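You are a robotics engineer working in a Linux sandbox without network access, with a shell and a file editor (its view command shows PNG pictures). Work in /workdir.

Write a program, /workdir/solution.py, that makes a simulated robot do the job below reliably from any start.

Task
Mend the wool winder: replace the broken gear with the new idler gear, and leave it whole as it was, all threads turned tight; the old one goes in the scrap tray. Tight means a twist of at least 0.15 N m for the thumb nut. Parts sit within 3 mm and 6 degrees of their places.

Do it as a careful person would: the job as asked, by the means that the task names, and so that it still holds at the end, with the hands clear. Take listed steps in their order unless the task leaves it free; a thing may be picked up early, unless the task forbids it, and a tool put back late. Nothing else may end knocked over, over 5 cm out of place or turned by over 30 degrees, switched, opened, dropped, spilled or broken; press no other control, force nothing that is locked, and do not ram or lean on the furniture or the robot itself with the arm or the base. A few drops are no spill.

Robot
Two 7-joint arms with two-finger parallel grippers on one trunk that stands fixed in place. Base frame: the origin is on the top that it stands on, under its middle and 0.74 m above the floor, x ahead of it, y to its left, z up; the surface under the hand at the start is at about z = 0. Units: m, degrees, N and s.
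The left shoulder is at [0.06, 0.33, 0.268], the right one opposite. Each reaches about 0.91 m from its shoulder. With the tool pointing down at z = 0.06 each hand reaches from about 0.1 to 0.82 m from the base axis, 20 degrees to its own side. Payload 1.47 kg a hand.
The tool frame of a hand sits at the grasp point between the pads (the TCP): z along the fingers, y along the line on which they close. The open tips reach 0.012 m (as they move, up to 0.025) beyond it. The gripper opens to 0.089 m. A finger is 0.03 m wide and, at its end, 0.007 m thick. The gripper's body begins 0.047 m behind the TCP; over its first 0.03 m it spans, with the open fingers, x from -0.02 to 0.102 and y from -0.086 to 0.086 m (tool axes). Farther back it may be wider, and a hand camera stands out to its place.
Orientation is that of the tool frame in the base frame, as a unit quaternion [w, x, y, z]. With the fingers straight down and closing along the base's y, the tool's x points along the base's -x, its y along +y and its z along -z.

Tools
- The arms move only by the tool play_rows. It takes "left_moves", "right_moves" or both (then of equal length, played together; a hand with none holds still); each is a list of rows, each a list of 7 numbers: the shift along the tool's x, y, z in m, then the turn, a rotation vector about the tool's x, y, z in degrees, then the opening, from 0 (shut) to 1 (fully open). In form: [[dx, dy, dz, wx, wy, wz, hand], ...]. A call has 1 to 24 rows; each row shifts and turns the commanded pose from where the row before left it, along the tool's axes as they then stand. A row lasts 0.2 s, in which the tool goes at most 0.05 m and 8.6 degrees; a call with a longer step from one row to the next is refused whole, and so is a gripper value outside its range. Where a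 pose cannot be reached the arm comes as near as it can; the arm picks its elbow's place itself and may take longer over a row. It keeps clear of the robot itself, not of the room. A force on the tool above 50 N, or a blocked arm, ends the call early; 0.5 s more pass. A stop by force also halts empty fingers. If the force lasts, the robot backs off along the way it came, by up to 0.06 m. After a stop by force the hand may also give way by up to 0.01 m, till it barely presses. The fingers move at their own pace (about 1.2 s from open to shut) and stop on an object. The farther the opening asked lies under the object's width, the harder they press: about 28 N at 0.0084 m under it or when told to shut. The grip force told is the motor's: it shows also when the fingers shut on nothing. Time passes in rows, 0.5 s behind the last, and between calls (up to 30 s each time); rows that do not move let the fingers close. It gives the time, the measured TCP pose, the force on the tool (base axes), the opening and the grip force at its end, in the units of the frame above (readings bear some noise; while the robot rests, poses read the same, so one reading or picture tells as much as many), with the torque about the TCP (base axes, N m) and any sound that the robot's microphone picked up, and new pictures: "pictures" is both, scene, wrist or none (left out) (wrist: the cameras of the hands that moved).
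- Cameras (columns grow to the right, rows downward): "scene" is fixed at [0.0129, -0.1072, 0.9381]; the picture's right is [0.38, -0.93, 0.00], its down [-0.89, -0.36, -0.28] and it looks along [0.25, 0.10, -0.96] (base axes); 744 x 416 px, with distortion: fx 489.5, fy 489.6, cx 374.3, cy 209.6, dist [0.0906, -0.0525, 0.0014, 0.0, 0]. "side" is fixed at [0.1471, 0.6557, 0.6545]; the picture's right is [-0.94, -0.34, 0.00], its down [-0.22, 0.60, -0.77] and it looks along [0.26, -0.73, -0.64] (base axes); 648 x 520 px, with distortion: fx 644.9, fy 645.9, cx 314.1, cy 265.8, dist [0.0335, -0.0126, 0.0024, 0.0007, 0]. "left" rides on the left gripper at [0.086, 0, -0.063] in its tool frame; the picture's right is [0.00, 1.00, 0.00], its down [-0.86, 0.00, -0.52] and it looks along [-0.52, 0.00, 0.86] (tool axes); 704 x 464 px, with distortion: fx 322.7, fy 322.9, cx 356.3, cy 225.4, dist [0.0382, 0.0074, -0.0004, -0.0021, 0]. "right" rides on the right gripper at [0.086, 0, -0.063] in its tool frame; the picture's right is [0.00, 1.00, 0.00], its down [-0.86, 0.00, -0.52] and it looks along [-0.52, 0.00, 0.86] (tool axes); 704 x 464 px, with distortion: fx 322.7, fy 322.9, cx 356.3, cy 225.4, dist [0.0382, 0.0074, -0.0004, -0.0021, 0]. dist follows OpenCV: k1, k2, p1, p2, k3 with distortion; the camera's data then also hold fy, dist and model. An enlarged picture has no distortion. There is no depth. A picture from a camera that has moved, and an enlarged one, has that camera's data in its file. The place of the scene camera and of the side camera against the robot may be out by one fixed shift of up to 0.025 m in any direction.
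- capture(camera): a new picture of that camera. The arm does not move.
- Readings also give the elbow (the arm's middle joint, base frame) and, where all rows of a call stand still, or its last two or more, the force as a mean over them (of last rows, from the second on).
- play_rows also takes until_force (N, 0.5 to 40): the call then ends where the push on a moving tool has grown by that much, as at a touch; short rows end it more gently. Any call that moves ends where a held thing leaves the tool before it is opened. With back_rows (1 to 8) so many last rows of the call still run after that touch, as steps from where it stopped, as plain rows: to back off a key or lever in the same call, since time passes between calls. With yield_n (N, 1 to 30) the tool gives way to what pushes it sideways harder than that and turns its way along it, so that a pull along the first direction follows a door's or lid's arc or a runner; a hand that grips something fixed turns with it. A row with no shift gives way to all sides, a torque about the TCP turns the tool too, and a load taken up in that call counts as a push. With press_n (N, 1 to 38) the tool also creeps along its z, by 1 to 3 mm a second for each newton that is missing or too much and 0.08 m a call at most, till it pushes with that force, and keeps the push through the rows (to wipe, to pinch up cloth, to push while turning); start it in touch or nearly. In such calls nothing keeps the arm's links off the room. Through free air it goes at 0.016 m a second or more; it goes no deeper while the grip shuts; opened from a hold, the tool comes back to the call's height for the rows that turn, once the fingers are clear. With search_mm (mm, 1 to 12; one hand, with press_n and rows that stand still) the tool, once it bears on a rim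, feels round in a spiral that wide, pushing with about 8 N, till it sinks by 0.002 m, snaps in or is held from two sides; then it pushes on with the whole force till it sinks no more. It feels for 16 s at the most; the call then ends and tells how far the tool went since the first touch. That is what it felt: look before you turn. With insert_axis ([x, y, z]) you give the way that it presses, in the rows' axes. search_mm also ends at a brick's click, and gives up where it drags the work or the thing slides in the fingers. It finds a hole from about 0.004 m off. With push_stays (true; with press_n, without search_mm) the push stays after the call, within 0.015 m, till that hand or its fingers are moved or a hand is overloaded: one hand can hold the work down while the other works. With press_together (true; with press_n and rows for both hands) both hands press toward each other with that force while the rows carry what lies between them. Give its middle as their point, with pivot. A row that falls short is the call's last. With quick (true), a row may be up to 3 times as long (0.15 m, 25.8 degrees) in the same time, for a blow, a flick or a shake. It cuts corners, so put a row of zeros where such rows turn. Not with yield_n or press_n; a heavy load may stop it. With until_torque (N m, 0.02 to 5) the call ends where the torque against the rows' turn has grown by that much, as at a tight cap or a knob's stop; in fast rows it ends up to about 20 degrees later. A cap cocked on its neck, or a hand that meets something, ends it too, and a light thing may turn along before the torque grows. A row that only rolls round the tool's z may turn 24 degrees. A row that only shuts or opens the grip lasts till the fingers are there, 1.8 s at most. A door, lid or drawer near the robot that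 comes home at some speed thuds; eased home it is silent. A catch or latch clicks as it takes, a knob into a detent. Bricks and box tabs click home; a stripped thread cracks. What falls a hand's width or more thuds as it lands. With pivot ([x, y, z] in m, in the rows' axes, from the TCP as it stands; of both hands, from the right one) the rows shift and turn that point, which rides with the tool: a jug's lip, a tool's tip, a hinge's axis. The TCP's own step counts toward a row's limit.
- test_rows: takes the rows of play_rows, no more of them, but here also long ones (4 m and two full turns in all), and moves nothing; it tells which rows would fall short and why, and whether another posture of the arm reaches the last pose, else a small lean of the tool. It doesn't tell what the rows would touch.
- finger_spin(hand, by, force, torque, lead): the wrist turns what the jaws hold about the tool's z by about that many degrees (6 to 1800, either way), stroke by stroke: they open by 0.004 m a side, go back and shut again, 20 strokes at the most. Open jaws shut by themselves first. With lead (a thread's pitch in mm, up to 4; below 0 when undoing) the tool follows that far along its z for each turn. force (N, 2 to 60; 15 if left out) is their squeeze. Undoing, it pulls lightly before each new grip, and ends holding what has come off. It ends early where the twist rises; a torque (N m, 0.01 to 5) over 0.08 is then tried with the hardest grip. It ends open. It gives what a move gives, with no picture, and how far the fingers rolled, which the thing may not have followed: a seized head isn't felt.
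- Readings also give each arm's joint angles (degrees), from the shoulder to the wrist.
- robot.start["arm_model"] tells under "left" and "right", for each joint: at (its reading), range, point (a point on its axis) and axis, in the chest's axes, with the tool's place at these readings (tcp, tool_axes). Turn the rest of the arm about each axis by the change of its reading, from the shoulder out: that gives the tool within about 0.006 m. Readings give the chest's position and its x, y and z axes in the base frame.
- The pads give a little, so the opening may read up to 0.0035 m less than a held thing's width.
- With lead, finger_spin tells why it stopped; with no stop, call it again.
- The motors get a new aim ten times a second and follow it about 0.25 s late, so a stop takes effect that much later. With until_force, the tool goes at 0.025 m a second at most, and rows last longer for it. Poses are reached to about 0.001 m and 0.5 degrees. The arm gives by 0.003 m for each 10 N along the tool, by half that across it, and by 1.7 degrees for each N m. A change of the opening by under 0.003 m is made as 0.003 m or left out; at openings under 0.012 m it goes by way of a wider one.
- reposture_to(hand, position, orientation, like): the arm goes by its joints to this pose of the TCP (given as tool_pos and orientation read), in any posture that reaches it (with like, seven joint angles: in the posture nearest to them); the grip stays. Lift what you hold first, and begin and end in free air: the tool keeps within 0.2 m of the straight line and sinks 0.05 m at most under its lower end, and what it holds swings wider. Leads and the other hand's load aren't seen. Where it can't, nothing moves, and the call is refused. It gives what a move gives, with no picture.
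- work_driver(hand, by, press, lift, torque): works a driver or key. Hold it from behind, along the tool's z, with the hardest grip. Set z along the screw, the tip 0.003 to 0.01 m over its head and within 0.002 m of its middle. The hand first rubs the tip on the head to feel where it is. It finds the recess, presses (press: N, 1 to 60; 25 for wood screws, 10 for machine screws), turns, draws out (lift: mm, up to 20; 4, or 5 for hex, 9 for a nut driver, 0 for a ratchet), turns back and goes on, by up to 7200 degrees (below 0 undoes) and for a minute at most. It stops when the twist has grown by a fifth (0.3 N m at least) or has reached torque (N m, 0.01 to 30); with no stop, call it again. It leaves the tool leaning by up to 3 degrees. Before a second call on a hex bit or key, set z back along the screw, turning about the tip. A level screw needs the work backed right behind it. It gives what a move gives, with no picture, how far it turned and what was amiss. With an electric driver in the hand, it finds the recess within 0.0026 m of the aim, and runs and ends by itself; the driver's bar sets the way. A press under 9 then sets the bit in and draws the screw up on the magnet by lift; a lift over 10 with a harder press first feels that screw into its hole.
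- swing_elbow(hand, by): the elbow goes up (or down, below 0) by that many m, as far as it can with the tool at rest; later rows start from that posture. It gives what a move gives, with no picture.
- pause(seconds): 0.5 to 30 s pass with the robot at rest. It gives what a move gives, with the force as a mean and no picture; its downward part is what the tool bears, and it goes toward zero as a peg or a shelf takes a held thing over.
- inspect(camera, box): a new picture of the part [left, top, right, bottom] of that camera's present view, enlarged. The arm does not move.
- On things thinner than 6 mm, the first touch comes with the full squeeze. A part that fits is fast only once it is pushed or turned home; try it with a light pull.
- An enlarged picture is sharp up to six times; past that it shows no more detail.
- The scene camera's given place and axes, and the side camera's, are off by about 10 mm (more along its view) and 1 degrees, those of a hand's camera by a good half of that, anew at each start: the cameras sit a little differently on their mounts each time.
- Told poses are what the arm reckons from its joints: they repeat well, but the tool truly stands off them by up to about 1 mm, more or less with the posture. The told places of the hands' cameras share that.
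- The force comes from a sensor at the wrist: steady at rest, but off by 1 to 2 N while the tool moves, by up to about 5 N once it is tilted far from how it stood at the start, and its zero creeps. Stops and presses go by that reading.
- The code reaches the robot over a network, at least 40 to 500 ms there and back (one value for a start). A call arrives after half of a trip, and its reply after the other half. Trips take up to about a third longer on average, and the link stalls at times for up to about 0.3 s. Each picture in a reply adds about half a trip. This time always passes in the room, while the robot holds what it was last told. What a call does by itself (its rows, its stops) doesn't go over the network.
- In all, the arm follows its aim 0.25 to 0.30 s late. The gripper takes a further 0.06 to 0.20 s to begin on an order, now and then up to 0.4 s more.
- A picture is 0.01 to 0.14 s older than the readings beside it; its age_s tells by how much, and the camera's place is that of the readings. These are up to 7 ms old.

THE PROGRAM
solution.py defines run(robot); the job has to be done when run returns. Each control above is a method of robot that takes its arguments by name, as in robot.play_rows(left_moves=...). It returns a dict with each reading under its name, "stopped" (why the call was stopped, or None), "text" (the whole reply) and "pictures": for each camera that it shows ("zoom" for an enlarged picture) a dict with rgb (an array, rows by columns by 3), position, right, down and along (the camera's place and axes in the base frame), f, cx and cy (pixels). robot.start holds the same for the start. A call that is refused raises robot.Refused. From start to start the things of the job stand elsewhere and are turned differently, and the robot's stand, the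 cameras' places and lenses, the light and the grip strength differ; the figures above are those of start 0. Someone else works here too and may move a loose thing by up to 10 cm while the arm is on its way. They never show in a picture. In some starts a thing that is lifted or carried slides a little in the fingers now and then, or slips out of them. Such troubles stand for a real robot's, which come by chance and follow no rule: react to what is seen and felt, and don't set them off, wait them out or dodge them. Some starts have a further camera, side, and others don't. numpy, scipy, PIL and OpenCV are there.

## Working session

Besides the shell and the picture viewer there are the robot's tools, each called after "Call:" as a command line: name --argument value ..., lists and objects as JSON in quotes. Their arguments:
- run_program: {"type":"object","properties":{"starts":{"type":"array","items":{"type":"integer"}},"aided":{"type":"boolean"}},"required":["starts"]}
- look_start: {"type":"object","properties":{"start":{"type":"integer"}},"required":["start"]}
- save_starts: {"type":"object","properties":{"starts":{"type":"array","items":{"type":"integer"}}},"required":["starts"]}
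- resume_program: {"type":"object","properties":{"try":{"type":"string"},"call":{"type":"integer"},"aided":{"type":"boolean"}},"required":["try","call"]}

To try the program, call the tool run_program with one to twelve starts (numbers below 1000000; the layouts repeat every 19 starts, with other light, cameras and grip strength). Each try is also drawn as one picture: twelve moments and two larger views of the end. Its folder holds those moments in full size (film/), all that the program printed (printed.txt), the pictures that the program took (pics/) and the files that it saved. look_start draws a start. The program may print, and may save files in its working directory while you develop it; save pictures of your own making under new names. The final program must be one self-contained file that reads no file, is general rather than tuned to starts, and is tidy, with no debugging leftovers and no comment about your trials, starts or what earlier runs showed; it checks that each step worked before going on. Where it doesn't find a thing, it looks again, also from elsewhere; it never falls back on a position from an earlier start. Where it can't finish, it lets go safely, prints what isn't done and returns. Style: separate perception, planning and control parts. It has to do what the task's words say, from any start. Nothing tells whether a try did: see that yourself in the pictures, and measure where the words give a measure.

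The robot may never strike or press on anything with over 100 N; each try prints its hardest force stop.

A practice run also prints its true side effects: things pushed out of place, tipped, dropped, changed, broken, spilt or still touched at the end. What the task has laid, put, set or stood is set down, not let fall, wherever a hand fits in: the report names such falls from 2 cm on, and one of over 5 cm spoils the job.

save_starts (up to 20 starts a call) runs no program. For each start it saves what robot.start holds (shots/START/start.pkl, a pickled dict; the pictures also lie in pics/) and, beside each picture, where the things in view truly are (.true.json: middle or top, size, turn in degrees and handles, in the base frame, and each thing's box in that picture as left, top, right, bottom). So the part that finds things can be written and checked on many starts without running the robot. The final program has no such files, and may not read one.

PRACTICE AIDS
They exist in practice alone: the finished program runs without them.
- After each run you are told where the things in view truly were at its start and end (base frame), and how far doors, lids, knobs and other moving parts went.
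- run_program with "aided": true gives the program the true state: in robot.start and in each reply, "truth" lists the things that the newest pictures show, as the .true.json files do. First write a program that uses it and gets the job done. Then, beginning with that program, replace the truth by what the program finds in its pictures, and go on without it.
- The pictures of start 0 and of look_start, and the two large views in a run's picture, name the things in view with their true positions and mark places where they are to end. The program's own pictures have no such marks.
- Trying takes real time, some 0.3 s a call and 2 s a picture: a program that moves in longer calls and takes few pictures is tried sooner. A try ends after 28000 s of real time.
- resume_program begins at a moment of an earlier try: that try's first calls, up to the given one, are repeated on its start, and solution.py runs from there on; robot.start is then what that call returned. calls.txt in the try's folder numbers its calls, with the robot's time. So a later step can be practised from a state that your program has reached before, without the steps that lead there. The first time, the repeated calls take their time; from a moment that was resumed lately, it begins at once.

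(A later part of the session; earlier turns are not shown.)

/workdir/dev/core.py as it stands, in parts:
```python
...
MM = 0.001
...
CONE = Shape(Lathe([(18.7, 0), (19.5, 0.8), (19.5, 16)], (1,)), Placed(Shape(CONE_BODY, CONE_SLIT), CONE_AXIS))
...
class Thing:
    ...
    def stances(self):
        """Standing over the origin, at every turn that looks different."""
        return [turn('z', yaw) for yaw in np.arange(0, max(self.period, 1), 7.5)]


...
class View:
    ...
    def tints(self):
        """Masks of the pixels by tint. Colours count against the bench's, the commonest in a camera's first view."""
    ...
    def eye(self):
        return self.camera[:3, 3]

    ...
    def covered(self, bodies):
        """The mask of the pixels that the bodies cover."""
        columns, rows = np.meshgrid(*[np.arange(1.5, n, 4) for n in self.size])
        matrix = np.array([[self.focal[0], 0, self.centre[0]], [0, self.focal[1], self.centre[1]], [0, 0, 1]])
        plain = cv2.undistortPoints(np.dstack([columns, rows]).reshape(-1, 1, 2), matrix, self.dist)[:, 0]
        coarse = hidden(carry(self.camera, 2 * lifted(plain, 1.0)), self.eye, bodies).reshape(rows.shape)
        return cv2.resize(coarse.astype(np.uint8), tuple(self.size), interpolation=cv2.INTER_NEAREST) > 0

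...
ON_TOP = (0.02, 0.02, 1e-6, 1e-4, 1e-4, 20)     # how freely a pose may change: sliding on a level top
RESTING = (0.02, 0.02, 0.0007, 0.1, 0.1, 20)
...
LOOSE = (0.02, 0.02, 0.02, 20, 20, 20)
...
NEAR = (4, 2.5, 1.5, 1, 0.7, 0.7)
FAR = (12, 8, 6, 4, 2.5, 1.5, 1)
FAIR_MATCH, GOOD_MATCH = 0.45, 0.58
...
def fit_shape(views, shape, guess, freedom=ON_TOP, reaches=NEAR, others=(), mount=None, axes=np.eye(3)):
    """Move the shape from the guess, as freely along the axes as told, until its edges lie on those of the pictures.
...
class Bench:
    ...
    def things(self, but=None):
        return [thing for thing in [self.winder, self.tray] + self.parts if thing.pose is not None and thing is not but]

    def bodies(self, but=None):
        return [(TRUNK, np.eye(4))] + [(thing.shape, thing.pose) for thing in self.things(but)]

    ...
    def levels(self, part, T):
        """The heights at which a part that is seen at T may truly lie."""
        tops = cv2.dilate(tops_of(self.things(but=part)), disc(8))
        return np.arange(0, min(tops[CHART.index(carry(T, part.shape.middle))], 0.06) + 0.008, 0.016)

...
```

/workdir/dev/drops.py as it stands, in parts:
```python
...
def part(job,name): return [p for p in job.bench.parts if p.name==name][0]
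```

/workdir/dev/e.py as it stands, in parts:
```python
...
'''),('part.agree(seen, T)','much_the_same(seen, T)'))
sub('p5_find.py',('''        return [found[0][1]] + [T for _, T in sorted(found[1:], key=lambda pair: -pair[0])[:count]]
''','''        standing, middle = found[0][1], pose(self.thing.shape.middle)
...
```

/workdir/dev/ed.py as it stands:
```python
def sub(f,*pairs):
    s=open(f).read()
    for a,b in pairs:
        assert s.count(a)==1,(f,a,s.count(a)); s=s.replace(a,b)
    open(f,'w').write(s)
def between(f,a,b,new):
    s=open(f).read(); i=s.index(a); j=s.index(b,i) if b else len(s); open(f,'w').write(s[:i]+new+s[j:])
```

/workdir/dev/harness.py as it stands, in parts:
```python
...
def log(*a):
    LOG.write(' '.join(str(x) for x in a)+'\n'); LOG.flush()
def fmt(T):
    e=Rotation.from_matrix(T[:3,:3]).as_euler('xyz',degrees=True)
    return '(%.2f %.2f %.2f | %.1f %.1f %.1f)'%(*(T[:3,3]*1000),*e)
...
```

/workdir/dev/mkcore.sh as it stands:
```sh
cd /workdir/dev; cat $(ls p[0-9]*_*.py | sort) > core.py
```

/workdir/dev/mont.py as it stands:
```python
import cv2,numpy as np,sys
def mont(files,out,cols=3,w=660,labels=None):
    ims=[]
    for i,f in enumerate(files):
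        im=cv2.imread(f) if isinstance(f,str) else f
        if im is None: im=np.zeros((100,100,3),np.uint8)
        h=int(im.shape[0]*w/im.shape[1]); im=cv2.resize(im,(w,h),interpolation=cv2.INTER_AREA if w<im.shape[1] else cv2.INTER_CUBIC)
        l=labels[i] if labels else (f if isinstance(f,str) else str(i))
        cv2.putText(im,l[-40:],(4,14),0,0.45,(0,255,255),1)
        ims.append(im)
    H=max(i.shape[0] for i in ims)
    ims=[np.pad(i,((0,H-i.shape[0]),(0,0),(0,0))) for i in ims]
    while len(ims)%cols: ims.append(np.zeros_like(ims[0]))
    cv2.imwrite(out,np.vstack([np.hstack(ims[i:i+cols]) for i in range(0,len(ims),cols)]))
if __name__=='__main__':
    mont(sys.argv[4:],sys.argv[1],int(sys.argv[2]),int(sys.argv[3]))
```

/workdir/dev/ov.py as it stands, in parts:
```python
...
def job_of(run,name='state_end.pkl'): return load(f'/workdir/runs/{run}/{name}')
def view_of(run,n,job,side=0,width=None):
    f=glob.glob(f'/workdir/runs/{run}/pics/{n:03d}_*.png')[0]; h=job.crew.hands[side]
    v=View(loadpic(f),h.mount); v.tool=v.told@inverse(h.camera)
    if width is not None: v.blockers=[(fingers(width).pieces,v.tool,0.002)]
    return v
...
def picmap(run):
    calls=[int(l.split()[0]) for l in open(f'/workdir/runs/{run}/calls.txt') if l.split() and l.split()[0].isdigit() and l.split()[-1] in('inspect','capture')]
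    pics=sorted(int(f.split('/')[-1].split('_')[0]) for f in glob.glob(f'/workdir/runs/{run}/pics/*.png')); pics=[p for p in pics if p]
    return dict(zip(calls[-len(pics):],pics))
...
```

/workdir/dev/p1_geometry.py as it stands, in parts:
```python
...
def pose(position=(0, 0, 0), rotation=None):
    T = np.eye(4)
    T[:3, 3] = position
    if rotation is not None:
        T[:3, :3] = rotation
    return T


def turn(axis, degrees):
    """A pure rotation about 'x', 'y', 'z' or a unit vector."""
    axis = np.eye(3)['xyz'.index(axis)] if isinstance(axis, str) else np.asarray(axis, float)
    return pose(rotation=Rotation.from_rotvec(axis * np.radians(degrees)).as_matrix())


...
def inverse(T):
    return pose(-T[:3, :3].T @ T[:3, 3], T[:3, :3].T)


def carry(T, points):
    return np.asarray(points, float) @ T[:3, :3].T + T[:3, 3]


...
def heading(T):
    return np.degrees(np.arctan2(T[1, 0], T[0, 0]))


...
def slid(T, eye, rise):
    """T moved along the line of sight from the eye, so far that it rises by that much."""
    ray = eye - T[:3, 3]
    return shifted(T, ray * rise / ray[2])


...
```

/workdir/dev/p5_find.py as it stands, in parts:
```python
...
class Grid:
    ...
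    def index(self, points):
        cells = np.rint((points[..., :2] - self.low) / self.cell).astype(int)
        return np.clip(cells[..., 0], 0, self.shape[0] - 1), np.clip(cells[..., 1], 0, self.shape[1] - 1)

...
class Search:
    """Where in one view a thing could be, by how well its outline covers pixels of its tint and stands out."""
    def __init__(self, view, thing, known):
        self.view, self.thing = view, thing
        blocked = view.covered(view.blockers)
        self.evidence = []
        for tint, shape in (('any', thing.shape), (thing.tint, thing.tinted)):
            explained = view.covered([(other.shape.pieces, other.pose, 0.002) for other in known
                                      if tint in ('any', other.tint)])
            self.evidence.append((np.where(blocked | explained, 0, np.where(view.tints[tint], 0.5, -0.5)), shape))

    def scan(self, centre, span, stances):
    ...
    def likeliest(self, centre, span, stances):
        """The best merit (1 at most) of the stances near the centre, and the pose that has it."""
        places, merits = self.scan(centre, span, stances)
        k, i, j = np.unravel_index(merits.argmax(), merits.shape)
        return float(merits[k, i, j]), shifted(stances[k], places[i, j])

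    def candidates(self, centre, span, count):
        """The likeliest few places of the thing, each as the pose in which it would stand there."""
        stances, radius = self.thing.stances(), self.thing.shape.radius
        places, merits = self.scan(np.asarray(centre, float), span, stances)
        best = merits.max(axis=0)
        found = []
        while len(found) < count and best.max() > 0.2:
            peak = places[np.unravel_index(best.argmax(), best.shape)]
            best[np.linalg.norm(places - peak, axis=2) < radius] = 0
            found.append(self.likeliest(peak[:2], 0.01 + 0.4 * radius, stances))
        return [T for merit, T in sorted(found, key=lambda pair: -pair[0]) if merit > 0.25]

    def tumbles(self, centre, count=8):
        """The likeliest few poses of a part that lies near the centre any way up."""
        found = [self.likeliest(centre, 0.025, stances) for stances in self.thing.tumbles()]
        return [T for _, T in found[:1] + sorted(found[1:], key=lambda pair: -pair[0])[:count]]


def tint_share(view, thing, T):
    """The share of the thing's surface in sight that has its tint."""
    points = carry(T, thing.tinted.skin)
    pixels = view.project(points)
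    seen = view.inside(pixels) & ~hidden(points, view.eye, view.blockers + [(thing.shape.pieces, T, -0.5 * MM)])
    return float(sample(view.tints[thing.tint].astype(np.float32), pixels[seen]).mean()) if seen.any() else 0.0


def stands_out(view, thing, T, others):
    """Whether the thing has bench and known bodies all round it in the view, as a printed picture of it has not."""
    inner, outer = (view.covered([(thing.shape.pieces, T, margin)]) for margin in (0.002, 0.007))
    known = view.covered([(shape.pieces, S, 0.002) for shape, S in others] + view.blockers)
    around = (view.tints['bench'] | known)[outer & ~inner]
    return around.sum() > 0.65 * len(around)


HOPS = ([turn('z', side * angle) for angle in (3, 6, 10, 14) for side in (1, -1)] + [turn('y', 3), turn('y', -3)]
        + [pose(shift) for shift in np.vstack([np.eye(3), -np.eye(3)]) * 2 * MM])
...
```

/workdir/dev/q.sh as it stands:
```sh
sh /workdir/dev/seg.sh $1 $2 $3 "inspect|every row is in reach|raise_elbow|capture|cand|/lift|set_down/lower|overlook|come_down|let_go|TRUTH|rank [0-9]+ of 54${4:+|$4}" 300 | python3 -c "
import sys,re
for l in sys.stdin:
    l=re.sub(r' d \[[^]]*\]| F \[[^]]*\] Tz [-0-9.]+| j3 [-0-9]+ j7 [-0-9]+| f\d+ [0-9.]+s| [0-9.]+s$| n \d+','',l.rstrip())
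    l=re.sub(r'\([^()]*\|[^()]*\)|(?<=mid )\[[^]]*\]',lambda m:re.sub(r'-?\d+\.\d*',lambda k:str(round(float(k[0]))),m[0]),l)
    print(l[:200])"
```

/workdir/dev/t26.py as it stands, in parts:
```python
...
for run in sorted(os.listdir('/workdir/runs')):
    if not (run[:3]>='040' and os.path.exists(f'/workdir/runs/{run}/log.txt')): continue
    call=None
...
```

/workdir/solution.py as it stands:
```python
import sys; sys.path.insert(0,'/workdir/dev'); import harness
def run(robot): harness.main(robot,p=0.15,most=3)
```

Call:
run_program --starts '[3013,3014,3015,3016,3017,3018]' --aided true

```text
start 3013: the program ran to its end; ended at 1775 s after 612 calls; force stops 0; side effects: none; picture: runs/062_start3013/film.png
truly, at the start (base frame, m): drive gear middle [0.365, 0.145, 0.043], turned -90.0 degrees; spindle gear middle [0.365, 0.061, 0.042], turned -90.0 degrees; idler gear middle [0.222, 0.164, 0.006], turned -121.0 degrees; bridge plate middle [0.365, 0.109, 0.036], turned -90.0 degrees; thumb nut middle [0.365, 0.097, 0.048], turned -90.0 degrees; crank middle [0.365, 0.158, 0.077], turned -90.0 degrees; winding cone middle [0.365, 0.057, 0.104], turned -90.0 degrees; broken gear middle [0.365, 0.097, 0.024], turned -90.0 degrees; dish top [0.251, -0.128, 0.004], turned -72.0 degrees; wool winder leaflet middle [0.518, 0.164, 0.133], turned -87.0 degrees; finial middle [0.355, 0.44, 0.015], turned 180.0 degrees; scrap tray middle [0.251, -0.128, 0.009], turned -72.0 degrees
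truly, at the end (base frame, m): drive gear middle [0.365, 0.145, 0.043], turned -90.0 degrees; spindle gear middle [0.365, 0.061, 0.042], turned -91.0 degrees; idler gear middle [0.222, 0.164, 0.006], turned -121.0 degrees; bridge plate middle [0.365, 0.109, 0.036], turned -90.0 degrees; thumb nut middle [0.365, 0.097, 0.048], turned -90.0 degrees; crank middle [0.365, 0.158, 0.077], turned -90.0 degrees; winding cone middle [0.414, 0.116, 0.037], turned -62.0 degrees; broken gear middle [0.365, 0.097, 0.024], turned -88.0 degrees; dish top [0.251, -0.128, 0.004], turned -72.0 degrees; padded arm middle [0.272, 0.504, 0.007], turned -93.0 degrees; bust section middle [0.408, 0.55, 0.04], turned -100.0 degrees; padded arm middle [0.274, 0.584, 0.007], turned -86.0 degrees; finial middle [0.355, 0.44, 0.015], turned 180.0 degrees; dress form foot middle [0.335, 0.7, 0.013], turned -90.0 degrees
#43 Setback: the cone slipped out of the fingers.
#199 Setback: the cone isn't in sight.
#251 Setback: the cone isn't in sight.
#395 Setback: the cone isn't in sight.
#442 Setback: the cone isn't in sight.
#558 Setback: the cone isn't in sight.
#609 Setback: the cone isn't in sight.
GAVE UP at take off the cone

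start 3014: the program ran to its end; ended at 1104 s after 509 calls; force stops 0; side effects: none; picture: runs/062_start3014/film.png
truly, at the start (base frame, m): drive gear middle [0.315, -0.005, 0.043], turned -90.0 degrees; idler gear middle [0.256, 0.12, 0.006], turned -175.0 degrees; bridge plate middle [0.315, -0.041, 0.036], turned -90.0 degrees; thumb nut middle [0.315, -0.053, 0.048], turned -90.0 degrees; crank middle [0.315, 0.008, 0.077], turned -90.0 degrees; winding cone middle [0.315, -0.093, 0.104], turned -90.0 degrees; broken gear middle [0.315, -0.053, 0.024], turned -90.0 degrees; dish top [0.328, -0.262, 0.004], turned -85.0 degrees; scrap tray middle [0.328, -0.262, 0.009], turned -85.0 degrees; wool winder leaflet middle [0.532, -0.106, 0.133], turned -95.0 degrees; finial middle [0.305, 0.29, 0.015], turned 180.0 degrees; bust section middle [0.358, 0.4, 0.04], turned -100.0 degrees; padded arm middle [0.222, 0.354, 0.007], turned -93.0 degrees
truly, at the end (base frame, m): drive gear middle [0.315, -0.005, 0.043], turned -91.0 degrees; spindle gear middle [0.315, -0.089, 0.042], turned -90.0 degrees; idler gear middle [0.315, -0.053, 0.024], turned 170.0 degrees; bridge plate middle [0.315, -0.042, 0.036], turned -90.0 degrees; thumb nut middle [0.315, -0.053, 0.047], turned 60.0 degrees; crank middle [0.315, 0.008, 0.077], turned -91.0 degrees; winding cone middle [0.315, -0.093, 0.104], turned -90.0 degrees; broken gear middle [0.329, -0.262, 0.01], turned 166.0 degrees; dish top [0.329, -0.262, 0.004], turned -85.0 degrees; dress form foot middle [0.285, 0.55, 0.013], turned -90.0 degrees; bust section middle [0.358, 0.4, 0.04], turned -100.0 degrees; padded arm middle [0.223, 0.434, 0.007], turned -86.0 degrees; hip section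 middle [0.335, 0.69, 0.023], turned -78.0 degrees; waist section middle [0.215, 0.68, 0.013], turned -105.0 degrees; square pole middle [0.345, 0.8, 0.12], turned -90.0 degrees; padded arm middle [0.222, 0.354, 0.007], turned -93.0 degrees
#59 Setback: the crank slipped out of the fingers.
#103 Setback: the crank slipped out of the fingers.
#215 Setback: the broken gear slipped out of the fingers.
#263 Setback: the new gear slipped out of the fingers.
#378 Setback: the crank slipped out of the fingers.
DONE 509 calls

start 3015: the program ran to its end; ended at 807 s after 417 calls; force stops 0; side effects: none; picture: runs/062_start3015/film.png
truly, at the start (base frame, m): drive gear middle [0.365, 0.045, 0.043], turned -90.0 degrees; spindle gear middle [0.365, -0.039, 0.042], turned -90.0 degrees; idler gear middle [0.185, 0.271, 0.006], turned -157.0 degrees; bridge plate middle [0.365, 0.009, 0.036], turned -90.0 degrees; thumb nut middle [0.365, -0.003, 0.048], turned -90.0 degrees; crank middle [0.365, 0.058, 0.077], turned -90.0 degrees; winding cone middle [0.365, -0.043, 0.104], turned -90.0 degrees; broken gear middle [0.365, -0.003, 0.024], turned -90.0 degrees; dish top [0.331, -0.212, 0.004], turned -84.0 degrees; wool winder leaflet middle [0.575, -0.129, 0.133], turned -96.0 degrees; scrap tray middle [0.331, -0.212, 0.009], turned -84.0 degrees; finial middle [0.355, 0.34, 0.015], turned 180.0 degrees; padded arm middle [0.272, 0.404, 0.007], turned -93.0 degrees; bust section middle [0.408, 0.45, 0.04], turned -100.0 degrees
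truly, at the end (base frame, m): drive gear middle [0.365, 0.045, 0.043], turned -91.0 degrees; spindle gear middle [0.365, -0.039, 0.042], turned -90.0 degrees; idler gear middle [0.365, -0.003, 0.024], turned 10.0 degrees; bridge plate middle [0.365, 0.009, 0.036], turned -90.0 degrees; thumb nut middle [0.365, -0.003, 0.047], turned 46.0 degrees; crank middle [0.365, 0.058, 0.077], turned -91.0 degrees; winding cone middle [0.365, -0.043, 0.104], turned -89.0 degrees; broken gear middle [0.33, -0.211, 0.01], turned 137.0 degrees; dish top [0.331, -0.212, 0.004], turned -84.0 degrees; padded arm middle [0.274, 0.484, 0.007], turned -86.0 degrees; bust section middle [0.408, 0.45, 0.04], turned -100.0 degrees; dress form foot middle [0.335, 0.6, 0.013], turned -90.0 degrees; padded arm middle [0.272, 0.404, 0.007], turned -93.0 degrees; finial middle [0.355, 0.34, 0.015], turned 180.0 degrees; waist section middle [0.265, 0.73, 0.013], turned -105.0 degrees
#58 Setback: the crank slipped out of the fingers.
#208 Setback: the new gear slipped out of the fingers.
#244 Setback: the bridge plate slipped out of the fingers.
DONE 417 calls

start 3016: the program ran to its end; ended at 1064 s after 486 calls; force stops 0; side effects: none; picture: runs/062_start3016/film.png
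truly, at the start (base frame, m): drive gear middle [0.215, 0.095, 0.043], turned -90.0 degrees; idler gear middle [0.124, 0.026, 0.006], turned 90.0 degrees; bridge plate middle [0.215, 0.059, 0.036], turned -90.0 degrees; thumb nut middle [0.215, 0.047, 0.048], turned -90.0 degrees; crank middle [0.215, 0.108, 0.077], turned -90.0 degrees; winding cone middle [0.215, 0.007, 0.104], turned -90.0 degrees; broken gear middle [0.215, 0.047, 0.024], turned -90.0 degrees; dish top [0.226, -0.226, 0.004], turned -75.0 degrees; wool winder leaflet middle [0.426, 0.068, 0.133], turned -83.0 degrees; scrap tray middle [0.226, -0.226, 0.009], turned -75.0 degrees; finial middle [0.205, 0.39, 0.015], turned 180.0 degrees
truly, at the end (base frame, m): drive gear middle [0.215, 0.095, 0.043], turned -88.0 degrees; idler gear middle [0.215, 0.047, 0.024], turned 129.0 degrees; bridge plate middle [0.215, 0.058, 0.036], turned -91.0 degrees; thumb nut middle [0.215, 0.047, 0.047], turned -38.0 degrees; crank middle [0.215, 0.108, 0.077], turned -90.0 degrees; winding cone middle [0.215, 0.007, 0.104], turned -91.0 degrees; broken gear middle [0.228, -0.226, 0.01], turned -121.0 degrees; dish top [0.226, -0.226, 0.004], turned -75.0 degrees; bust section middle [0.258, 0.5, 0.04], turned -100.0 degrees; dress form leaflet middle [0.474, 0.65, 0.133], turned -90.0 degrees; dress form foot middle [0.185, 0.65, 0.013], turned -90.0 degrees
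#44 Setback: the cone slipped out of the fingers.
#165 Setback: the bridge plate slipped out of the fingers.
#189 Setback: the bridge plate slipped out of the fingers.
#241 Setback: the new gear slipped out of the fingers.
#262 Setback: the new gear slipped out of the fingers.
DONE 486 calls

start 3017: the program ran to its end; ended at 919 s after 469 calls; force stops 0; side effects: none; picture: runs/062_start3017/film.png
truly, at the start (base frame, m): drive gear middle [0.315, 0.095, 0.043], turned -90.0 degrees; spindle gear middle [0.315, 0.011, 0.042], turned -90.0 degrees; idler gear middle [0.192, 0.154, 0.006], turned 76.0 degrees; bridge plate middle [0.315, 0.059, 0.036], turned -90.0 degrees; thumb nut middle [0.315, 0.047, 0.048], turned -90.0 degrees; crank middle [0.315, 0.108, 0.077], turned -90.0 degrees; winding cone middle [0.315, 0.007, 0.104], turned -90.0 degrees; broken gear middle [0.315, 0.047, 0.024], turned -90.0 degrees; dish top [0.198, -0.135, 0.004], turned -123.0 degrees; wool winder leaflet middle [0.542, 0.083, 0.133], turned -91.0 degrees; scrap tray middle [0.198, -0.135, 0.009], turned -123.0 degrees; finial middle [0.305, 0.39, 0.015], turned 180.0 degrees; bust section middle [0.358, 0.5, 0.04], turned -100.0 degrees
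truly, at the end (base frame, m): drive gear middle [0.315, 0.095, 0.043], turned -91.0 degrees; spindle gear middle [0.315, 0.011, 0.042], turned -89.0 degrees; idler gear middle [0.315, 0.047, 0.024], turned 130.0 degrees; bridge plate middle [0.315, 0.058, 0.036], turned -90.0 degrees; thumb nut middle [0.315, 0.047, 0.047], turned 177.0 degrees; crank middle [0.315, 0.108, 0.077], turned -91.0 degrees; winding cone middle [0.315, 0.007, 0.104], turned -91.0 degrees; broken gear middle [0.198, -0.135, 0.01], turned -164.0 degrees; dish top [0.198, -0.135, 0.004], turned -123.0 degrees; bust section middle [0.358, 0.5, 0.04], turned -100.0 degrees; finial middle [0.305, 0.39, 0.015], turned 180.0 degrees
#40 Setback: the cone slipped out of the fingers.
#152 Setback: the bridge plate slipped out of the fingers.
#242 Setback: the thumb nut slipped out of the fingers.
#274 Setback: the thumb nut slipped out of the fingers.
DONE 469 calls

start 3018: the program ran to its end; ended at 447 s after 228 calls; force stops 0; side effects: none; picture: runs/062_start3018/film.png
truly, at the start (base frame, m): drive gear middle [0.365, 0.045, 0.043], turned -90.0 degrees; spindle gear middle [0.365, -0.039, 0.042], turned -90.0 degrees; idler gear middle [0.087, 0.125, 0.006], turned -125.0 degrees; bridge plate middle [0.365, 0.009, 0.036], turned -90.0 degrees; thumb nut middle [0.365, -0.003, 0.048], turned -90.0 degrees; crank middle [0.365, 0.058, 0.077], turned -90.0 degrees; winding cone middle [0.365, -0.043, 0.104], turned -90.0 degrees; broken gear middle [0.365, -0.003, 0.024], turned -90.0 degrees; dish top [0.269, -0.151, 0.004], turned -76.0 degrees; scrap tray middle [0.269, -0.151, 0.009], turned -76.0 degrees; wool winder leaflet middle [0.565, -0.085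, 0.133], turned -100.0 degrees; finial middle [0.355, 0.34, 0.015], turned 180.0 degrees
truly, at the end (base frame, m): drive gear middle [0.365, 0.045, 0.043], turned -90.0 degrees; spindle gear middle [0.365, -0.039, 0.042], turned -90.0 degrees; idler gear middle [0.087, 0.125, 0.006], turned -125.0 degrees; bridge plate middle [0.366, 0.009, 0.036], turned -90.0 degrees; thumb nut middle [0.174, -0.086, 0.007], turned 125.0 degrees; crank middle [0.257, 0.102, 0.019], turned -35.0 degrees; winding cone middle [0.198, 0.006, 0.048], turned -90.0 degrees; broken gear middle [0.365, -0.003, 0.024], turned -90.0 degrees; dish top [0.174, -0.149, 0.004], turned -91.0 degrees; padded arm middle [0.274, 0.484, 0.007], turned -86.0 degrees; bust section middle [0.408, 0.45, 0.04], turned -100.0 degrees; dress form foot middle [0.335, 0.6, 0.013], turned -90.0 degrees; padded arm middle [0.272, 0.404, 0.007], turned -93.0 degrees; finial middle [0.355, 0.34, 0.015], turned 180.0 degrees; waist section middle [0.265, 0.73, 0.013], turned -105.0 degrees
#59 Setback: the crank slipped out of the fingers.
#146 Setback: the thumb nut slipped out of the fingers.
#176 Setback: the thumb nut didn't meet the surface where it should.
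#190 Setback: the right hand was stopped: stopped in row 14 (right hand): the force on the tool changed by as much as was asked; the commanded pose now lies on the row's line, as far along as the tool got.
#195 Setback: the right hand was stopped: stopped in row 14 (right hand): the force on the tool changed by as much as was asked; the commanded pose now lies on the row's line, as far along as the tool got.
#203 Setback: the fingers didn't close on the thumb nut.
#218 Setback: the right hand was stopped: stopped in row 14 (right hand): the force on the tool changed by as much as was asked; the commanded pose now lies on the row's line, as far along as the tool got.
#224 Setback: the right hand was stopped: stopped in row 14 (right hand): the force on the tool changed by as much as was asked; the commanded pose now lies on the row's line, as far along as the tool got.
GAVE UP at take off the thumb nut
```

```bash
cd /workdir; cp dev/core.py solution.py; sh dev/q.sh 062_start3013 43 75 "rank" | cut -c1-150 | head -16; echo; sh dev/q.sh 062_start3018 146 204 "rank|rec (crank|cone|broken|new)|fit winder" | cut -c1-150 | head -50; python3 - <<'E'
import sys,os; sys.path.insert(0,'/workdir/dev')
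from ov import *
fs=[]
for run,lo,n in (('062_start3013',46,3),('062_start3018',177,3)):
    pm=picmap(run); fs+=[glob.glob(f'/workdir/runs/{run}/pics/{pm[c]:03d}_*.png')[0] for c in sorted(pm) if c>=lo+2][:n]
os.system('python3 dev/mont.py dev/m.png 3 460 '+' '.join(fs))
E
```

```text
#43 80s lay_aside/set_down/go r (391 -11 205 | -2 0 -83) w 14.9/0
PRINT Setback: the cone slipped out of the fingers.
 rec cone NO (141 -25 8 | 0 25 -30) score 0.01 tint 0.00 mid [156 -34 54] T[416. 115. 36.] yaw -79.0 tilt 120
 rec cone NO (531 -239 8 | 15 -20 -159) score 0.01 tint 0.00 mid [ 545 -220 51] T[416. 115. 36.] yaw -79.0 tilt 120
 rec cone NO (420 67 53 | 106 18 -177) score 0.41 tint 0.66 mid [425 115 41] T[416. 115. 36.] yaw -79.0 tilt 120
 rec cone NO (288 -248 8 | 0 25 75) score 0.00 tint 0.00 mid [ 292 -231 54] T[416. 115. 36.] yaw -79.0 tilt 120
 rec cone NO (357 340 71 | 140 42 -67) score 0.00 tint 0.00 mid [317 353 46] T[416. 115. 36.] yaw -79.0 tilt 120
 rec cone NO (265 323 8 | -15 -23 104) score 0.08 tint 0.00 mid [257 299 50 ] T[416. 115. 36.] yaw -79.0 tilt 120
 rec cone NO (54 -10 0 | 0 0 68) score 0.00 tint 0.00 mid [ 53 -14 49] T[416. 115. 36.] yaw -79.0 tilt 120

#146 293s lay_aside/set_down/go r (327 -19 105 | 0 0 -101) w 3.6/0
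PRINT Setback: the thumb nut slipped out of the fingers.
 rec thumb nut OK (258 -96 -4 | 0 0 0) score 0.89 tint 0.92 mid [258 -96 3] T[259. -94. 7.] yaw 129.0 tilt 0
#155 306s lay_aside/take/pick_up/go r (258 -90 102 | 0 25 -80) w 0.0/23
 rec thumb nut NO (259 -95 0 | 0 0 0) score 0.20 tint 0.26 mid [259 -95 7] T[259. -94. 7.] yaw 129.0 tilt 0
 rec thumb nut OK (344 -7 48 | 180 70 0) score 0.46 tint 0.79 mid [338 -7 45] T[259. -94. 7.] yaw 129.0 tilt 0
#160 314s lay_aside/take/pick_up/go r (336 13 122 | 15 -14 171) w 40.0/0
 rec thumb nut NO (346 -7 41 | -176 -70 180) score 0.14 tint 0.00 mid [339 -8 39] T[259. -94. 7.] yaw 129.0 tilt 0
 rec thumb nut OK (260 -96 3 | -4 2 0) score 0.70 tint 0.79 mid [260 -95 10] T[259. -94. 7.] yaw 129.0 tilt 0
#165 320s lay_aside/take/pick_up/go r (257 -96 89 | 0 0 -165) w 40.0/0
 rec thumb nut OK (259 -97 0 | 0 0 0) score 0.84 tint 0.93 mid [259 -97 7] T[259. -94. 7.] yaw 129.0 tilt 0
 rec thumb nut OK (259 -97 0 | 0 0 0) score 0.76 tint 0.99 mid [259 -97 7] T[259. -94. 7.] yaw 129.0 tilt 0
#169 329s lay_aside/take/pick_up/grasp/close_on/set_opening r (259 -96 29 | 0 0 -165) w 26.0/28
 MOVED scrap tray [0.27, -0.155, 0.009] -75.0 -> [0.27, -0.155, 0.023] -75.0 0
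 MOVED scrap tray [0.27, -0.155, 0.022] -75.0 -> [0.282, -0.101, 0.049] -75.0 0
#172 334s lay_aside/set_down/go r (272 -42 69 | 0 0 -165) w 26.0/28
 MOVED scrap tray [0.282, -0.101, 0.049] -75.0 -> [0.283, -0.101, 0.025] -75.0 0
PRINT Setback: the thumb nut didn't meet the surface where it should.
 MOVED scrap tray [0.283, -0.101, 0.025] -75.0 -> [0.282, -0.101, 0.064] -75.0 1
 rec thumb nut OK (271 -42 56 | 0 -2 0) score 0.77 tint 0.80 mid [270 -42 63] T[270. -40. 62.] yaw 120.0 tilt 1
 MOVED scrap tray [0.282, -0.101, 0.064] -75.0 -> [0.185, -0.148, 0.048] -75.0 1
#180 346s back_off/set_down/go r (175 -89 69 | 0 -1 -165) w 26.0/28
 MOVED scrap tray [0.185, -0.148, 0.048] -75.0 -> [0.185, -0.149, 0.019] -75.0 1
 MOVED scrap tray [0.185, -0.149, 0.019] -75.0 -> [0.186, -0.148, 0.01] -75.0 1
 rec thumb nut OK (173 -90 0 | 0 0 0) score 0.85 tint 0.89 mid [173 -90 6] T[173. -88. 7.] yaw 120.0 tilt 0
#188 361s lay_aside/take/pick_up/go r (173 -90 89 | 0 0 -68) w 39.3/0
 rec thumb nut OK (175 -89 0 | 0 0 0) score 0.86 tint 0.92 mid [175 -89 7] T[173. -88. 7.] yaw 120.0 tilt 0
PRINT Setback: the right hand was stopped: stopped in row 14 (right hand): the force on the tool changed by as much as was asked; the commanded pose n
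#193 372s lay_aside/take/pick_up/go r (175 -89 88 | 0 0 -135) w 39.3/0
 rec thumb nut OK (174 -90 0 | 0 0 0) score 0.87 tint 0.94 mid [174 -90 7] T[173. -88. 7.] yaw 120.0 tilt 0
PRINT Setback: the right hand was stopped: stopped in row 14 (right hand): the force on the tool changed by as much as was asked; the commanded pose n
#198 382s lay_aside/take/pick_up/go r (174 -90 89 | 0 0 -180) w 39.3/0
 rec thumb nut OK (172 -89 0 | 0 0 0) score 0.82 tint 0.82 mid [172 -89 7] T[173. -87. 7.] yaw 120.0 tilt 0
 rec thumb nut OK (172 -88 0 | 0 0 0) score 0.74 tint 0.86 mid [172 -88 7] T[173. -87. 7.] yaw 120.0 tilt 0
 MOVED scrap tray [0.186, -0.147, 0.009] -75.0 -> [0.174, -0.15, 0.009] -91.0 0
#203 393s lay_aside/take/pick_up/grasp/close_on/set_opening r (172 -89 30 | 0 0 180) w 26.8/28
PRINT Setback: the fingers didn't close on the thumb nut.
```

View /workdir/dev/m.png

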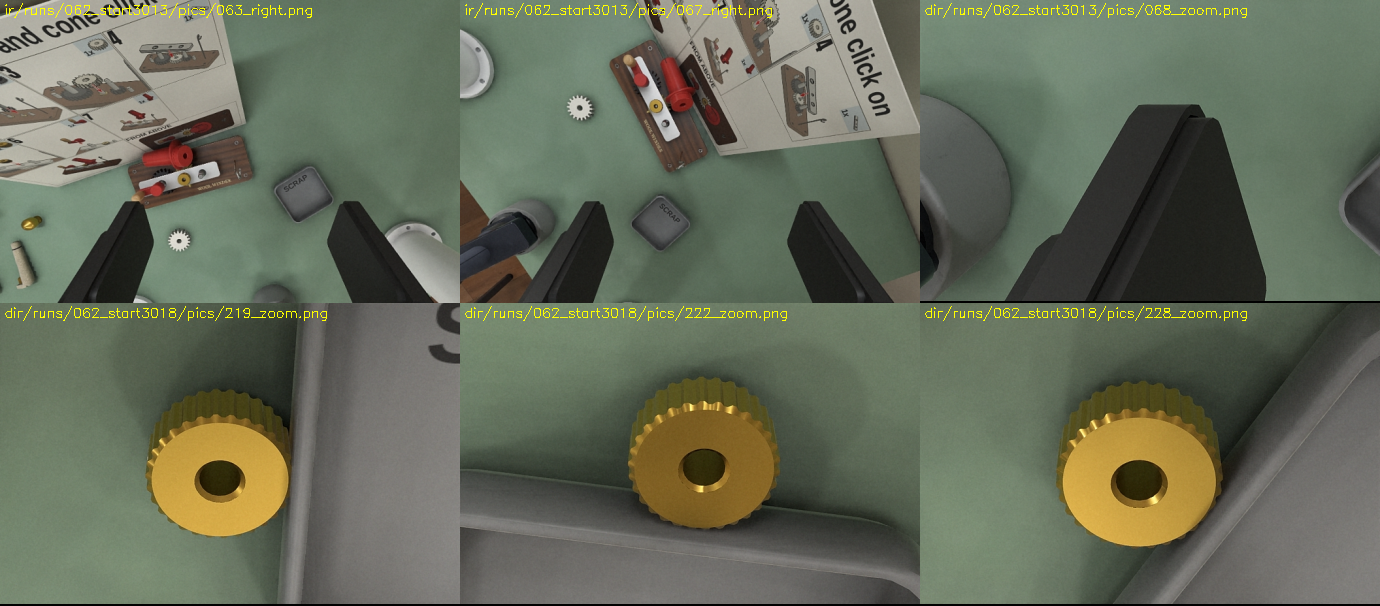

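```bash
cd /workdir/dev; cat > t27.py <<'E'
from ov import *
import os
W={}
for run in sorted(os.listdir('/workdir/runs')):
    if not (run[:3]>='040' and os.path.exists(f'/workdir/runs/{run}/log.txt')): continue
    name=None
    for l in open(f'/workdir/runs/{run}/log.txt'):
        if l.startswith('    rec') and ' OK ' in l: name=l[8:l.index(' OK ')]
        if 'grasp/close_on' in l or ('pick_up/close_on' in l): W.setdefault(name,[]).append(float(re.search(r' w ([0-9.]+)/',l)[1]))
for k,v in W.items(): v=sorted(v); print(k,len(v),v[:3],v[len(v)//2],v[-7:])
E
python3 t27.py; python3 - <<'E'
from ed import sub
sub('p5_find.py',('''        blocked = view.covered(view.blockers)
        self.evidence = []
        for tint, shape in (('any', thing.shape), (thing.tint, thing.tinted)):
            explained = view.covered([(other.shape.pieces, other.pose, 0.002) for other in known
                                      if tint in ('any', other.tint)])
            self.evidence.append((np.where(blocked | explained, 0, np.where(view.tints[tint], 0.5, -0.5)), shape))
''','''        blocked = view.covered(view.blockers)
        self.evidence = []
        for tint, shape in (('any', thing.shape), (thing.tint, thing.tinted)):
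            explained = view.covered([(other.showing(tint), other.pose, 0.002) for other in known])
            self.evidence.append((np.where(blocked | explained, 0, np.where(view.tints[tint], 0.5, -0.5)), shape))
'''))
E
grep -n "tinted\|\.tint\b" p*_*.py | cut -c1-170
```

```text
thumb nut 58 [23.0, 23.0, 23.1] 23.6 [24.1, 24.1, 24.1, 24.1, 26.0, 26.0, 26.8]
bridge plate 50 [31.8, 31.8, 31.8] 32.0 [32.0, 32.1, 32.1, 32.1, 32.1, 32.1, 32.9]
new gear 43 [48.6, 48.6, 48.6] 48.8 [49.0, 49.0, 49.0, 49.0, 49.0, 49.0, 49.0]
crank 46 [21.5, 21.5, 21.5] 21.8 [48.3, 48.3, 48.4, 48.5, 48.5, 48.5, 48.8]
cone 52 [35.1, 35.1, 35.1] 35.6 [36.4, 36.4, 36.4, 36.9, 37.0, 37.0, 37.2]
broken gear 3 [48.0, 48.0, 49.6] 48.0 [48.0, 48.0, 49.6]
p3_things.py:103:    def __init__(self, name, shape, tint, period, tinted=None):
p3_things.py:104:        self.name, self.shape, self.tint, self.period = name, shape, tint, period
p3_things.py:105:        self.tinted = tinted or shape
p3_things.py:141:    def __init__(self, name, shape, tint, period, seat, pinches, steady, fixing=None, tinted=None):
p3_things.py:142:        super().__init__(name, shape, tint, period, tinted)
p5_find.py:59:        for tint, shape in (('any', thing.shape), (thing.tint, thing.tinted)):
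p5_find.py:105:    points = carry(T, thing.tinted.skin)
p5_find.py:108:    return float(sample(view.tints[thing.tint].astype(np.float32), pixels[seen]).mean()) if seen.any() else 0.0
p6_plan.py:61:        red = [Placed(part.tinted, part.seat) for part in fitted if part.tint == 'red']
p6_plan.py:63:        self.winder.tint, self.winder.tinted = ('red', Shape(*red)) if red else ('any', self.winder.shape)
p6_plan.py:88:        return thing.tint == 'pale' or not self.was_bare(T)
```

```bash
cd /workdir/dev; python3 - <<'E'
from ed import sub
sub('p5_find.py',('''            explained = view.covered([(other.showing(tint), other.pose, 0.002) for other in known])
''','''            explained = view.covered([((other.shape if tint == 'any' else other.tinted).pieces, other.pose, 0.002)
                                      for other in known if tint in ('any', other.tint)])
'''),
('''        return [T for merit, T in sorted(found, key=lambda pair: -pair[0]) if merit > 0.25]
''','''        return [T for merit, T in sorted(found, key=lambda pair: -pair[0])
                if merit > 0.22 and tint_share(self.view, self.thing, T) > 0.1]
'''))
E
sh mkcore.sh; cat > t28.py <<'E'
from ov import *
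import time
run='062_start3013'; job=job_of(run,'setback043.pkl'); b=job.bench; cone=b.parts[0]; pm=picmap(run)
call=None; n=0
for l in open(f'/workdir/runs/{run}/log.txt'):
    if l.startswith('#') and 'capture' in l and 'overlook' in l and int(l.split()[0][1:])>43 and 'right' in l and n<6:
        c=int(l.split()[0][1:]); v=view_of(run,pm[c],job,0,0.088); n+=1
        S=Search(v,cone,b.things(but=cone)); print(c,[(np.round(T[:2,3]*1000),round(tint_share(v,cone,T),2)) for T in S.candidates(np.array([0.39,0.0]),0.25,6)], 'merit',S.likeliest(np.array([0.416,0.115]),0.05,cone.stances())[0])
    if l.startswith('#'): call=int(l.split()[0][1:])
    if 'rec cone' in l and call>43 and float(re.search(r'tint (\S+)',l)[1])>0.3 and call<400: print(call,pm.get(call),l[8:150].strip())
E
python3 t28.py | cut -c1-200
```

```text
50 [(array([417., 102.]), 0.86), (array([454.,  24.]), 0.15)] merit 0.3802342712879181
53 [(array([414., 105.]), 0.84), (array([452.,  22.]), 0.19)] merit 0.3608478307723999
58 [(array([422.,  97.]), 0.77), (array([438.,  30.]), 0.28)] merit 0.3887057304382324
59 76 cone NO (419.92 67.28 52.75 | 105.8 18.0 -176.6) d [  -1.79  -29.46   52.75 -102.11  -29.32  -24.69] score 0.41 n 391 tint 0.66 fits 19 1.8s m
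63 [(array([417.,  91.]), 0.75)] merit 0.29418236017227173
67 [(array([420., 110.]), 0.78), (array([454.,  14.]), 0.16)] merit 0.3937802016735077
70 [(array([430.,  94.]), 0.67)] merit 0.30106207728385925
89 115 cone OK (421.56 74.01 60.52 | 139.2 -44.2 128.1) d [   0.8   -30.2    60.52 -102.75   70.73   24.94] score 0.50 n 627 tint 0.67 fits 34 3.1s m
92 119 cone NO (420.11 74.56 58.62 | 137.7 -36.9 130.2) d [-1.99  1.54 -0.17 -4.9  -5.4   1.07] score 0.27 n 460 tint 0.72 fits 1 0.1s mid [433.1  11
94 121 cone OK (429.38 72.13 24.18 | -67.3 57.0 30.0) d [   7.86  -21.87   24.18  -26.72  -88.98 -102.13] score 0.56 n 416 tint 0.94 fits 50 3.6s mid
97 125 cone NO (426.64 71.71 26.01 | -71.3 49.6 25.0) d [ 0.16 -1.04 -4.02  0.87 -7.67 -2.13] score 0.45 n 448 tint 0.92 fits 1 0.1s mid [415.77 117.
99 127 cone NO (413.62 79.16 60.63 | 140.1 -43.3 125.9) d [  -9.7   -16.3    60.63 -102.58   72.46   23.51] score 0.43 n 456 tint 0.96 fits 18 1.7s m
118 150 cone NO (425.35 69.19 46.45 | 110.1 55.6 -162.0) d [  3.64 -25.67  46.45 -88.28 -57.34 -45.56] score 0.39 n 435 tint 0.75 fits 18 1.7s mid [42
124 157 cone NO (417.98 77.47 68.44 | -172.4 -54.1 81.6) d [ -7.   -16.84  68.44 -66.1  125.58  65.23] score 0.42 n 456 tint 0.85 fits 18 1.5s mid [41
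138 173 cone OK (419.90 73.46 59.70 | 133.3 -39.6 134.2) d [  -3.54  -30.75   59.7  -108.24   57.55   15.51] score 0.51 n 626 tint 0.68 fits 34 2.9s m
141 177 cone NO (421.02 73.14 58.40 | 137.1 -38.5 132.6) d [-0.83  0.42 -0.44 -3.07 -4.8   2.98] score 0.30 n 448 tint 0.69 fits 1 0.1s mid [432.3  10
143 179 cone NO (401.69 81.95 80.31 | 141.6 -39.0 123.8) d [ -19.66  -13.96   80.31 -109.5    66.8    14.95] score 0.45 n 450 tint 0.87 fits 18 1.7s m
157 195 cone NO (423.92 74.66 34.96 | 48.2 62.2 142.4) d [  -0.22  -27.25   34.96  -41.26  -74.28 -101.61] score 0.38 n 601 tint 0.70 fits 18 1.7s mid
162 201 cone NO (419.47 73.69 75.95 | 176.9 -56.7 94.4) d [ -4.29 -27.94  75.95 -64.74 123.84  67.34] score 0.42 n 463 tint 0.80 fits 18 1.8s mid [419
164 203 cone NO (453.18 49.45 21.85 | -113.8 -55.9 -160.3) d [  5.02  26.93  21.85  66.35  95.32 -76.  ] score 0.33 n 574 tint 0.39 fits 9 0.9s mid [4
217 262 cone NO (411.41 80.35 59.72 | 136.6 -23.5 129.5) d [ -10.14  -16.83   59.72 -121.85   50.46   -5.24] score 0.42 n 347 tint 0.94 fits 20 1.8s m
236 282 cone NO (419.90 65.52 32.91 | 95.1 46.7 170.4) d [  0.08 -34.96  32.91 -94.18 -15.4  -34.48] score 0.44 n 609 tint 0.72 fits 18 1.8s mid [433.
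268 317 cone NO (420.30 68.73 59.08 | 107.3 62.7 -163.2) d [ -1.41 -26.12  59.08 -82.82 -60.81 -51.33] score 0.40 n 441 tint 0.72 fits 18 1.6s mid [42
274 323 cone NO (416.57 71.03 66.95 | 105.1 31.7 -172.1) d [  -8.62  -23.7    66.95 -102.81   -2.17   -1.99] score 0.39 n 498 tint 0.71 fits 18 1.8s m
287 337 cone OK (414.88 72.75 56.46 | 128.3 -35.5 137.6) d [  -8.56  -28.78   56.46 -100.92   67.41   19.28] score 0.56 n 621 tint 0.78 fits 66 4.8s m
290 341 cone NO (418.90 72.49 54.60 | 125.0 -29.0 144.6) d [ 2.59  0.46 -1.11 -1.88 -9.25  5.81] score 0.26 n 440 tint 0.73 fits 1 0.1s mid [433.6  11
292 343 cone OK (409.67 77.94 65.96 | 163.2 -58.1 101.1) d [-11.5  -17.28  65.96 -99.19  73.77  33.42] score 0.86 n 462 tint 0.93 fits 98 6.6s mid [41
295 346 cone OK (409.88 77.82 66.07 | 164.0 -58.2 100.4) d [ 0.86 -0.12 -0.79  0.12  0.9  -0.16] score 0.86 n 467 tint 0.92 fits 17 1.2s mid [416.3  1
313 365 cone NO (422.05 107.61 6.14 | -1.8 0.8 -130.6) d [-2.1   3.02  6.14  1.79  0.91 -3.12] score 0.34 n 532 tint 0.69 fits 18 1.6s mid [425.14 108
317 369 cone NO (411.91 73.45 55.59 | 103.9 -9.4 162.0) d [-11.18 -32.87  55.59 -82.3   66.52  32.82] score 0.40 n 465 tint 0.80 fits 18 1.5s mid [428
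319 372 cone NO (459.32 43.03 48.69 | 104.1 -52.0 -29.8) d [  12.09   19.44   48.69  -21.01 -126.49  108.8 ] score 0.36 n 608 tint 0.38 fits 9 0.7s mi
336 390 cone OK (428.82 76.14 58.37 | -169.5 -56.4 80.7) d [  8.07 -28.07  58.37 -91.17  97.18  55.5 ] score 0.48 n 616 tint 0.64 fits 34 2.8s mid [42
360 415 cone NO (382.91 78.11 81.75 | 125.8 9.9 141.4) d [ -41.12  -22.19   81.75 -131.02   12.66  -44.03] score 0.39 n 365 tint 0.80 fits 19 1.7s mid
```

```bash
cd /workdir/dev; python3 - <<'E'
from ed import sub,between
between('p5_find.py','HOPS = (','def surroundings','''HOPS = ([turn('z', side * angle) for angle in (3, 6, 10, 14) for side in (1, -1)] + [turn('y', 3), turn('y', -3)]
        + [pose(shift) for shift in np.vstack([np.eye(3), -np.eye(3)]) * 2 * MM])
LEAPS = [turn('z', angle) for angle in range(30, 360, 30)] + [turn(axis, side * 12) for axis in 'xy' for side in (1, -1)]


def polish(view, part, best, others, freedom, axes):
    """Improve the fit of a part whose turn matters. A fit may cling to edges next to the right ones, so it is
    begun anew a hop away, or for a poor one a leap away, for as long as that helps."""
    frame = part.pinches[0].frame
    for _ in range(5):
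        starts = [(hop, NEAR[1:]) for hop in HOPS]
        if freedom is LOOSE and best.score < 0.7:
            starts += [(leap, FAR[2:] + NEAR[3:]) for leap in LEAPS]
        fit = max((fit_shape([view], part.shape, best.pose @ frame @ hop @ inverse(frame), freedom, reaches, others,
                             axes=axes) for hop, reaches in starts), key=lambda fit: fit.score)
        if fit.score < best.score + 0.015:
            break
        best = fit
    return best


def recognise(view, thing, guesses, others, freedom=ON_TOP, reaches=NEAR, axes=np.eye(3), least=FAIR_MATCH):
    """The thing's pose near one of the guesses, or None if the view doesn't show it there."""
    best, worth_polishing = None, 0.33 if freedom is LOOSE else least
    for guess in chain.from_iterable(map(thing.near_misses, guesses)):
        fit = fit_shape([view], thing.shape, guess, freedom, reaches, others, axes=axes)
        if fit.score > (best.score if best else worth_polishing) and tint_share(view, thing, fit.pose) > 0.25:
            best, idle_turn = fit, 0 if thing.period else heading(inverse(guess) @ fit.pose)
            if best.score > (0.85 if freedom is LOOSE else 0.75):
                break
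    if best and isinstance(thing, Part) and thing.period == 360 and freedom is not RESTING:
        best = polish(view, thing, best, others, freedom, axes)
    return best.pose @ turn('z', -idle_turn) if best and best.score > least else None


''')
E
sh mkcore.sh; cat > t29.py <<'E'
from ov import *
import time
run='062_start3013'; job=job_of(run,'setback043.pkl'); b=job.bench; cone=b.parts[0]
for n in (76,115,121,127,150,157,173,179,195,201,262,282):
    v=view_of(run,n,job,0,0.088); t=time.time()
    tum=Search(v,cone,b.things(but=cone)).tumbles(np.array([0.42,0.105]))
    g=[slid(T,v.eye,z) for T in tum for z in b.levels(cone,T)]; o=b.bodies(but=cone)
    T=recognise(v,cone,g,o,LOOSE,FAR[3:]+NEAR[3:],least=0.3)
    if T is None: print(n,None); continue
    print(n,fmt(T),'%.2f'%fit_shape([v],CONE,T,LOOSE,(),o).score,carry(T,CONE.middle)*1000,'%.1fs'%(time.time()-t),stands_out(v,cone,T,o))
E
python3 t29.py
```

```text
76 (408.49 84.63 28.80 | 17.4 9.2 -165.2) 0.42 [401.02  97.72  75.32] 8.6s True
115 (408.80 76.66 64.60 | 163.4 -58.5 101.3) 0.76 [415.07 116.58  37.07] 12.9s False
121 (409.85 77.60 66.05 | 164.1 -58.2 100.2) 0.87 [416.24 117.32  38.25] 10.6s False
127 (409.83 77.98 66.01 | 165.6 -58.3 98.7) 0.87 [416.03 117.68  38.14] 11.3s False
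150 (410.30 75.41 67.19 | 162.2 -57.7 102.1) 0.85 [417.07 115.02  39.32] 5.8s False
157 (408.07 75.94 67.48 | 161.1 -57.0 103.0) 0.83 [415.13 115.27  39.28] 6.9s False
173 (411.07 76.53 66.29 | -178.0 -59.3 83.0) 0.75 [414.21 116.49  38.29] 10.9s False
179 (409.78 77.90 65.71 | 163.9 -58.2 100.5) 0.88 [416.19 117.64  37.95] 10.1s False
195 (415.81 70.05 38.52 | -76.9 72.3 12.7) 0.80 [414.56 118.45  45.35] 7.6s False
201 (410.45 74.85 66.90 | 163.6 -58.4 100.8) 0.87 [416.87 114.71  39.31] 7.4s False
262 (377.48 104.24 88.44 | 129.6 25.2 97.8) 0.51 [416.93  92.97  61.85] 13.8s True
282 (408.56 76.57 64.81 | 163.7 -58.5 100.9) 0.77 [414.8  116.49  37.27] 10.4s False
```

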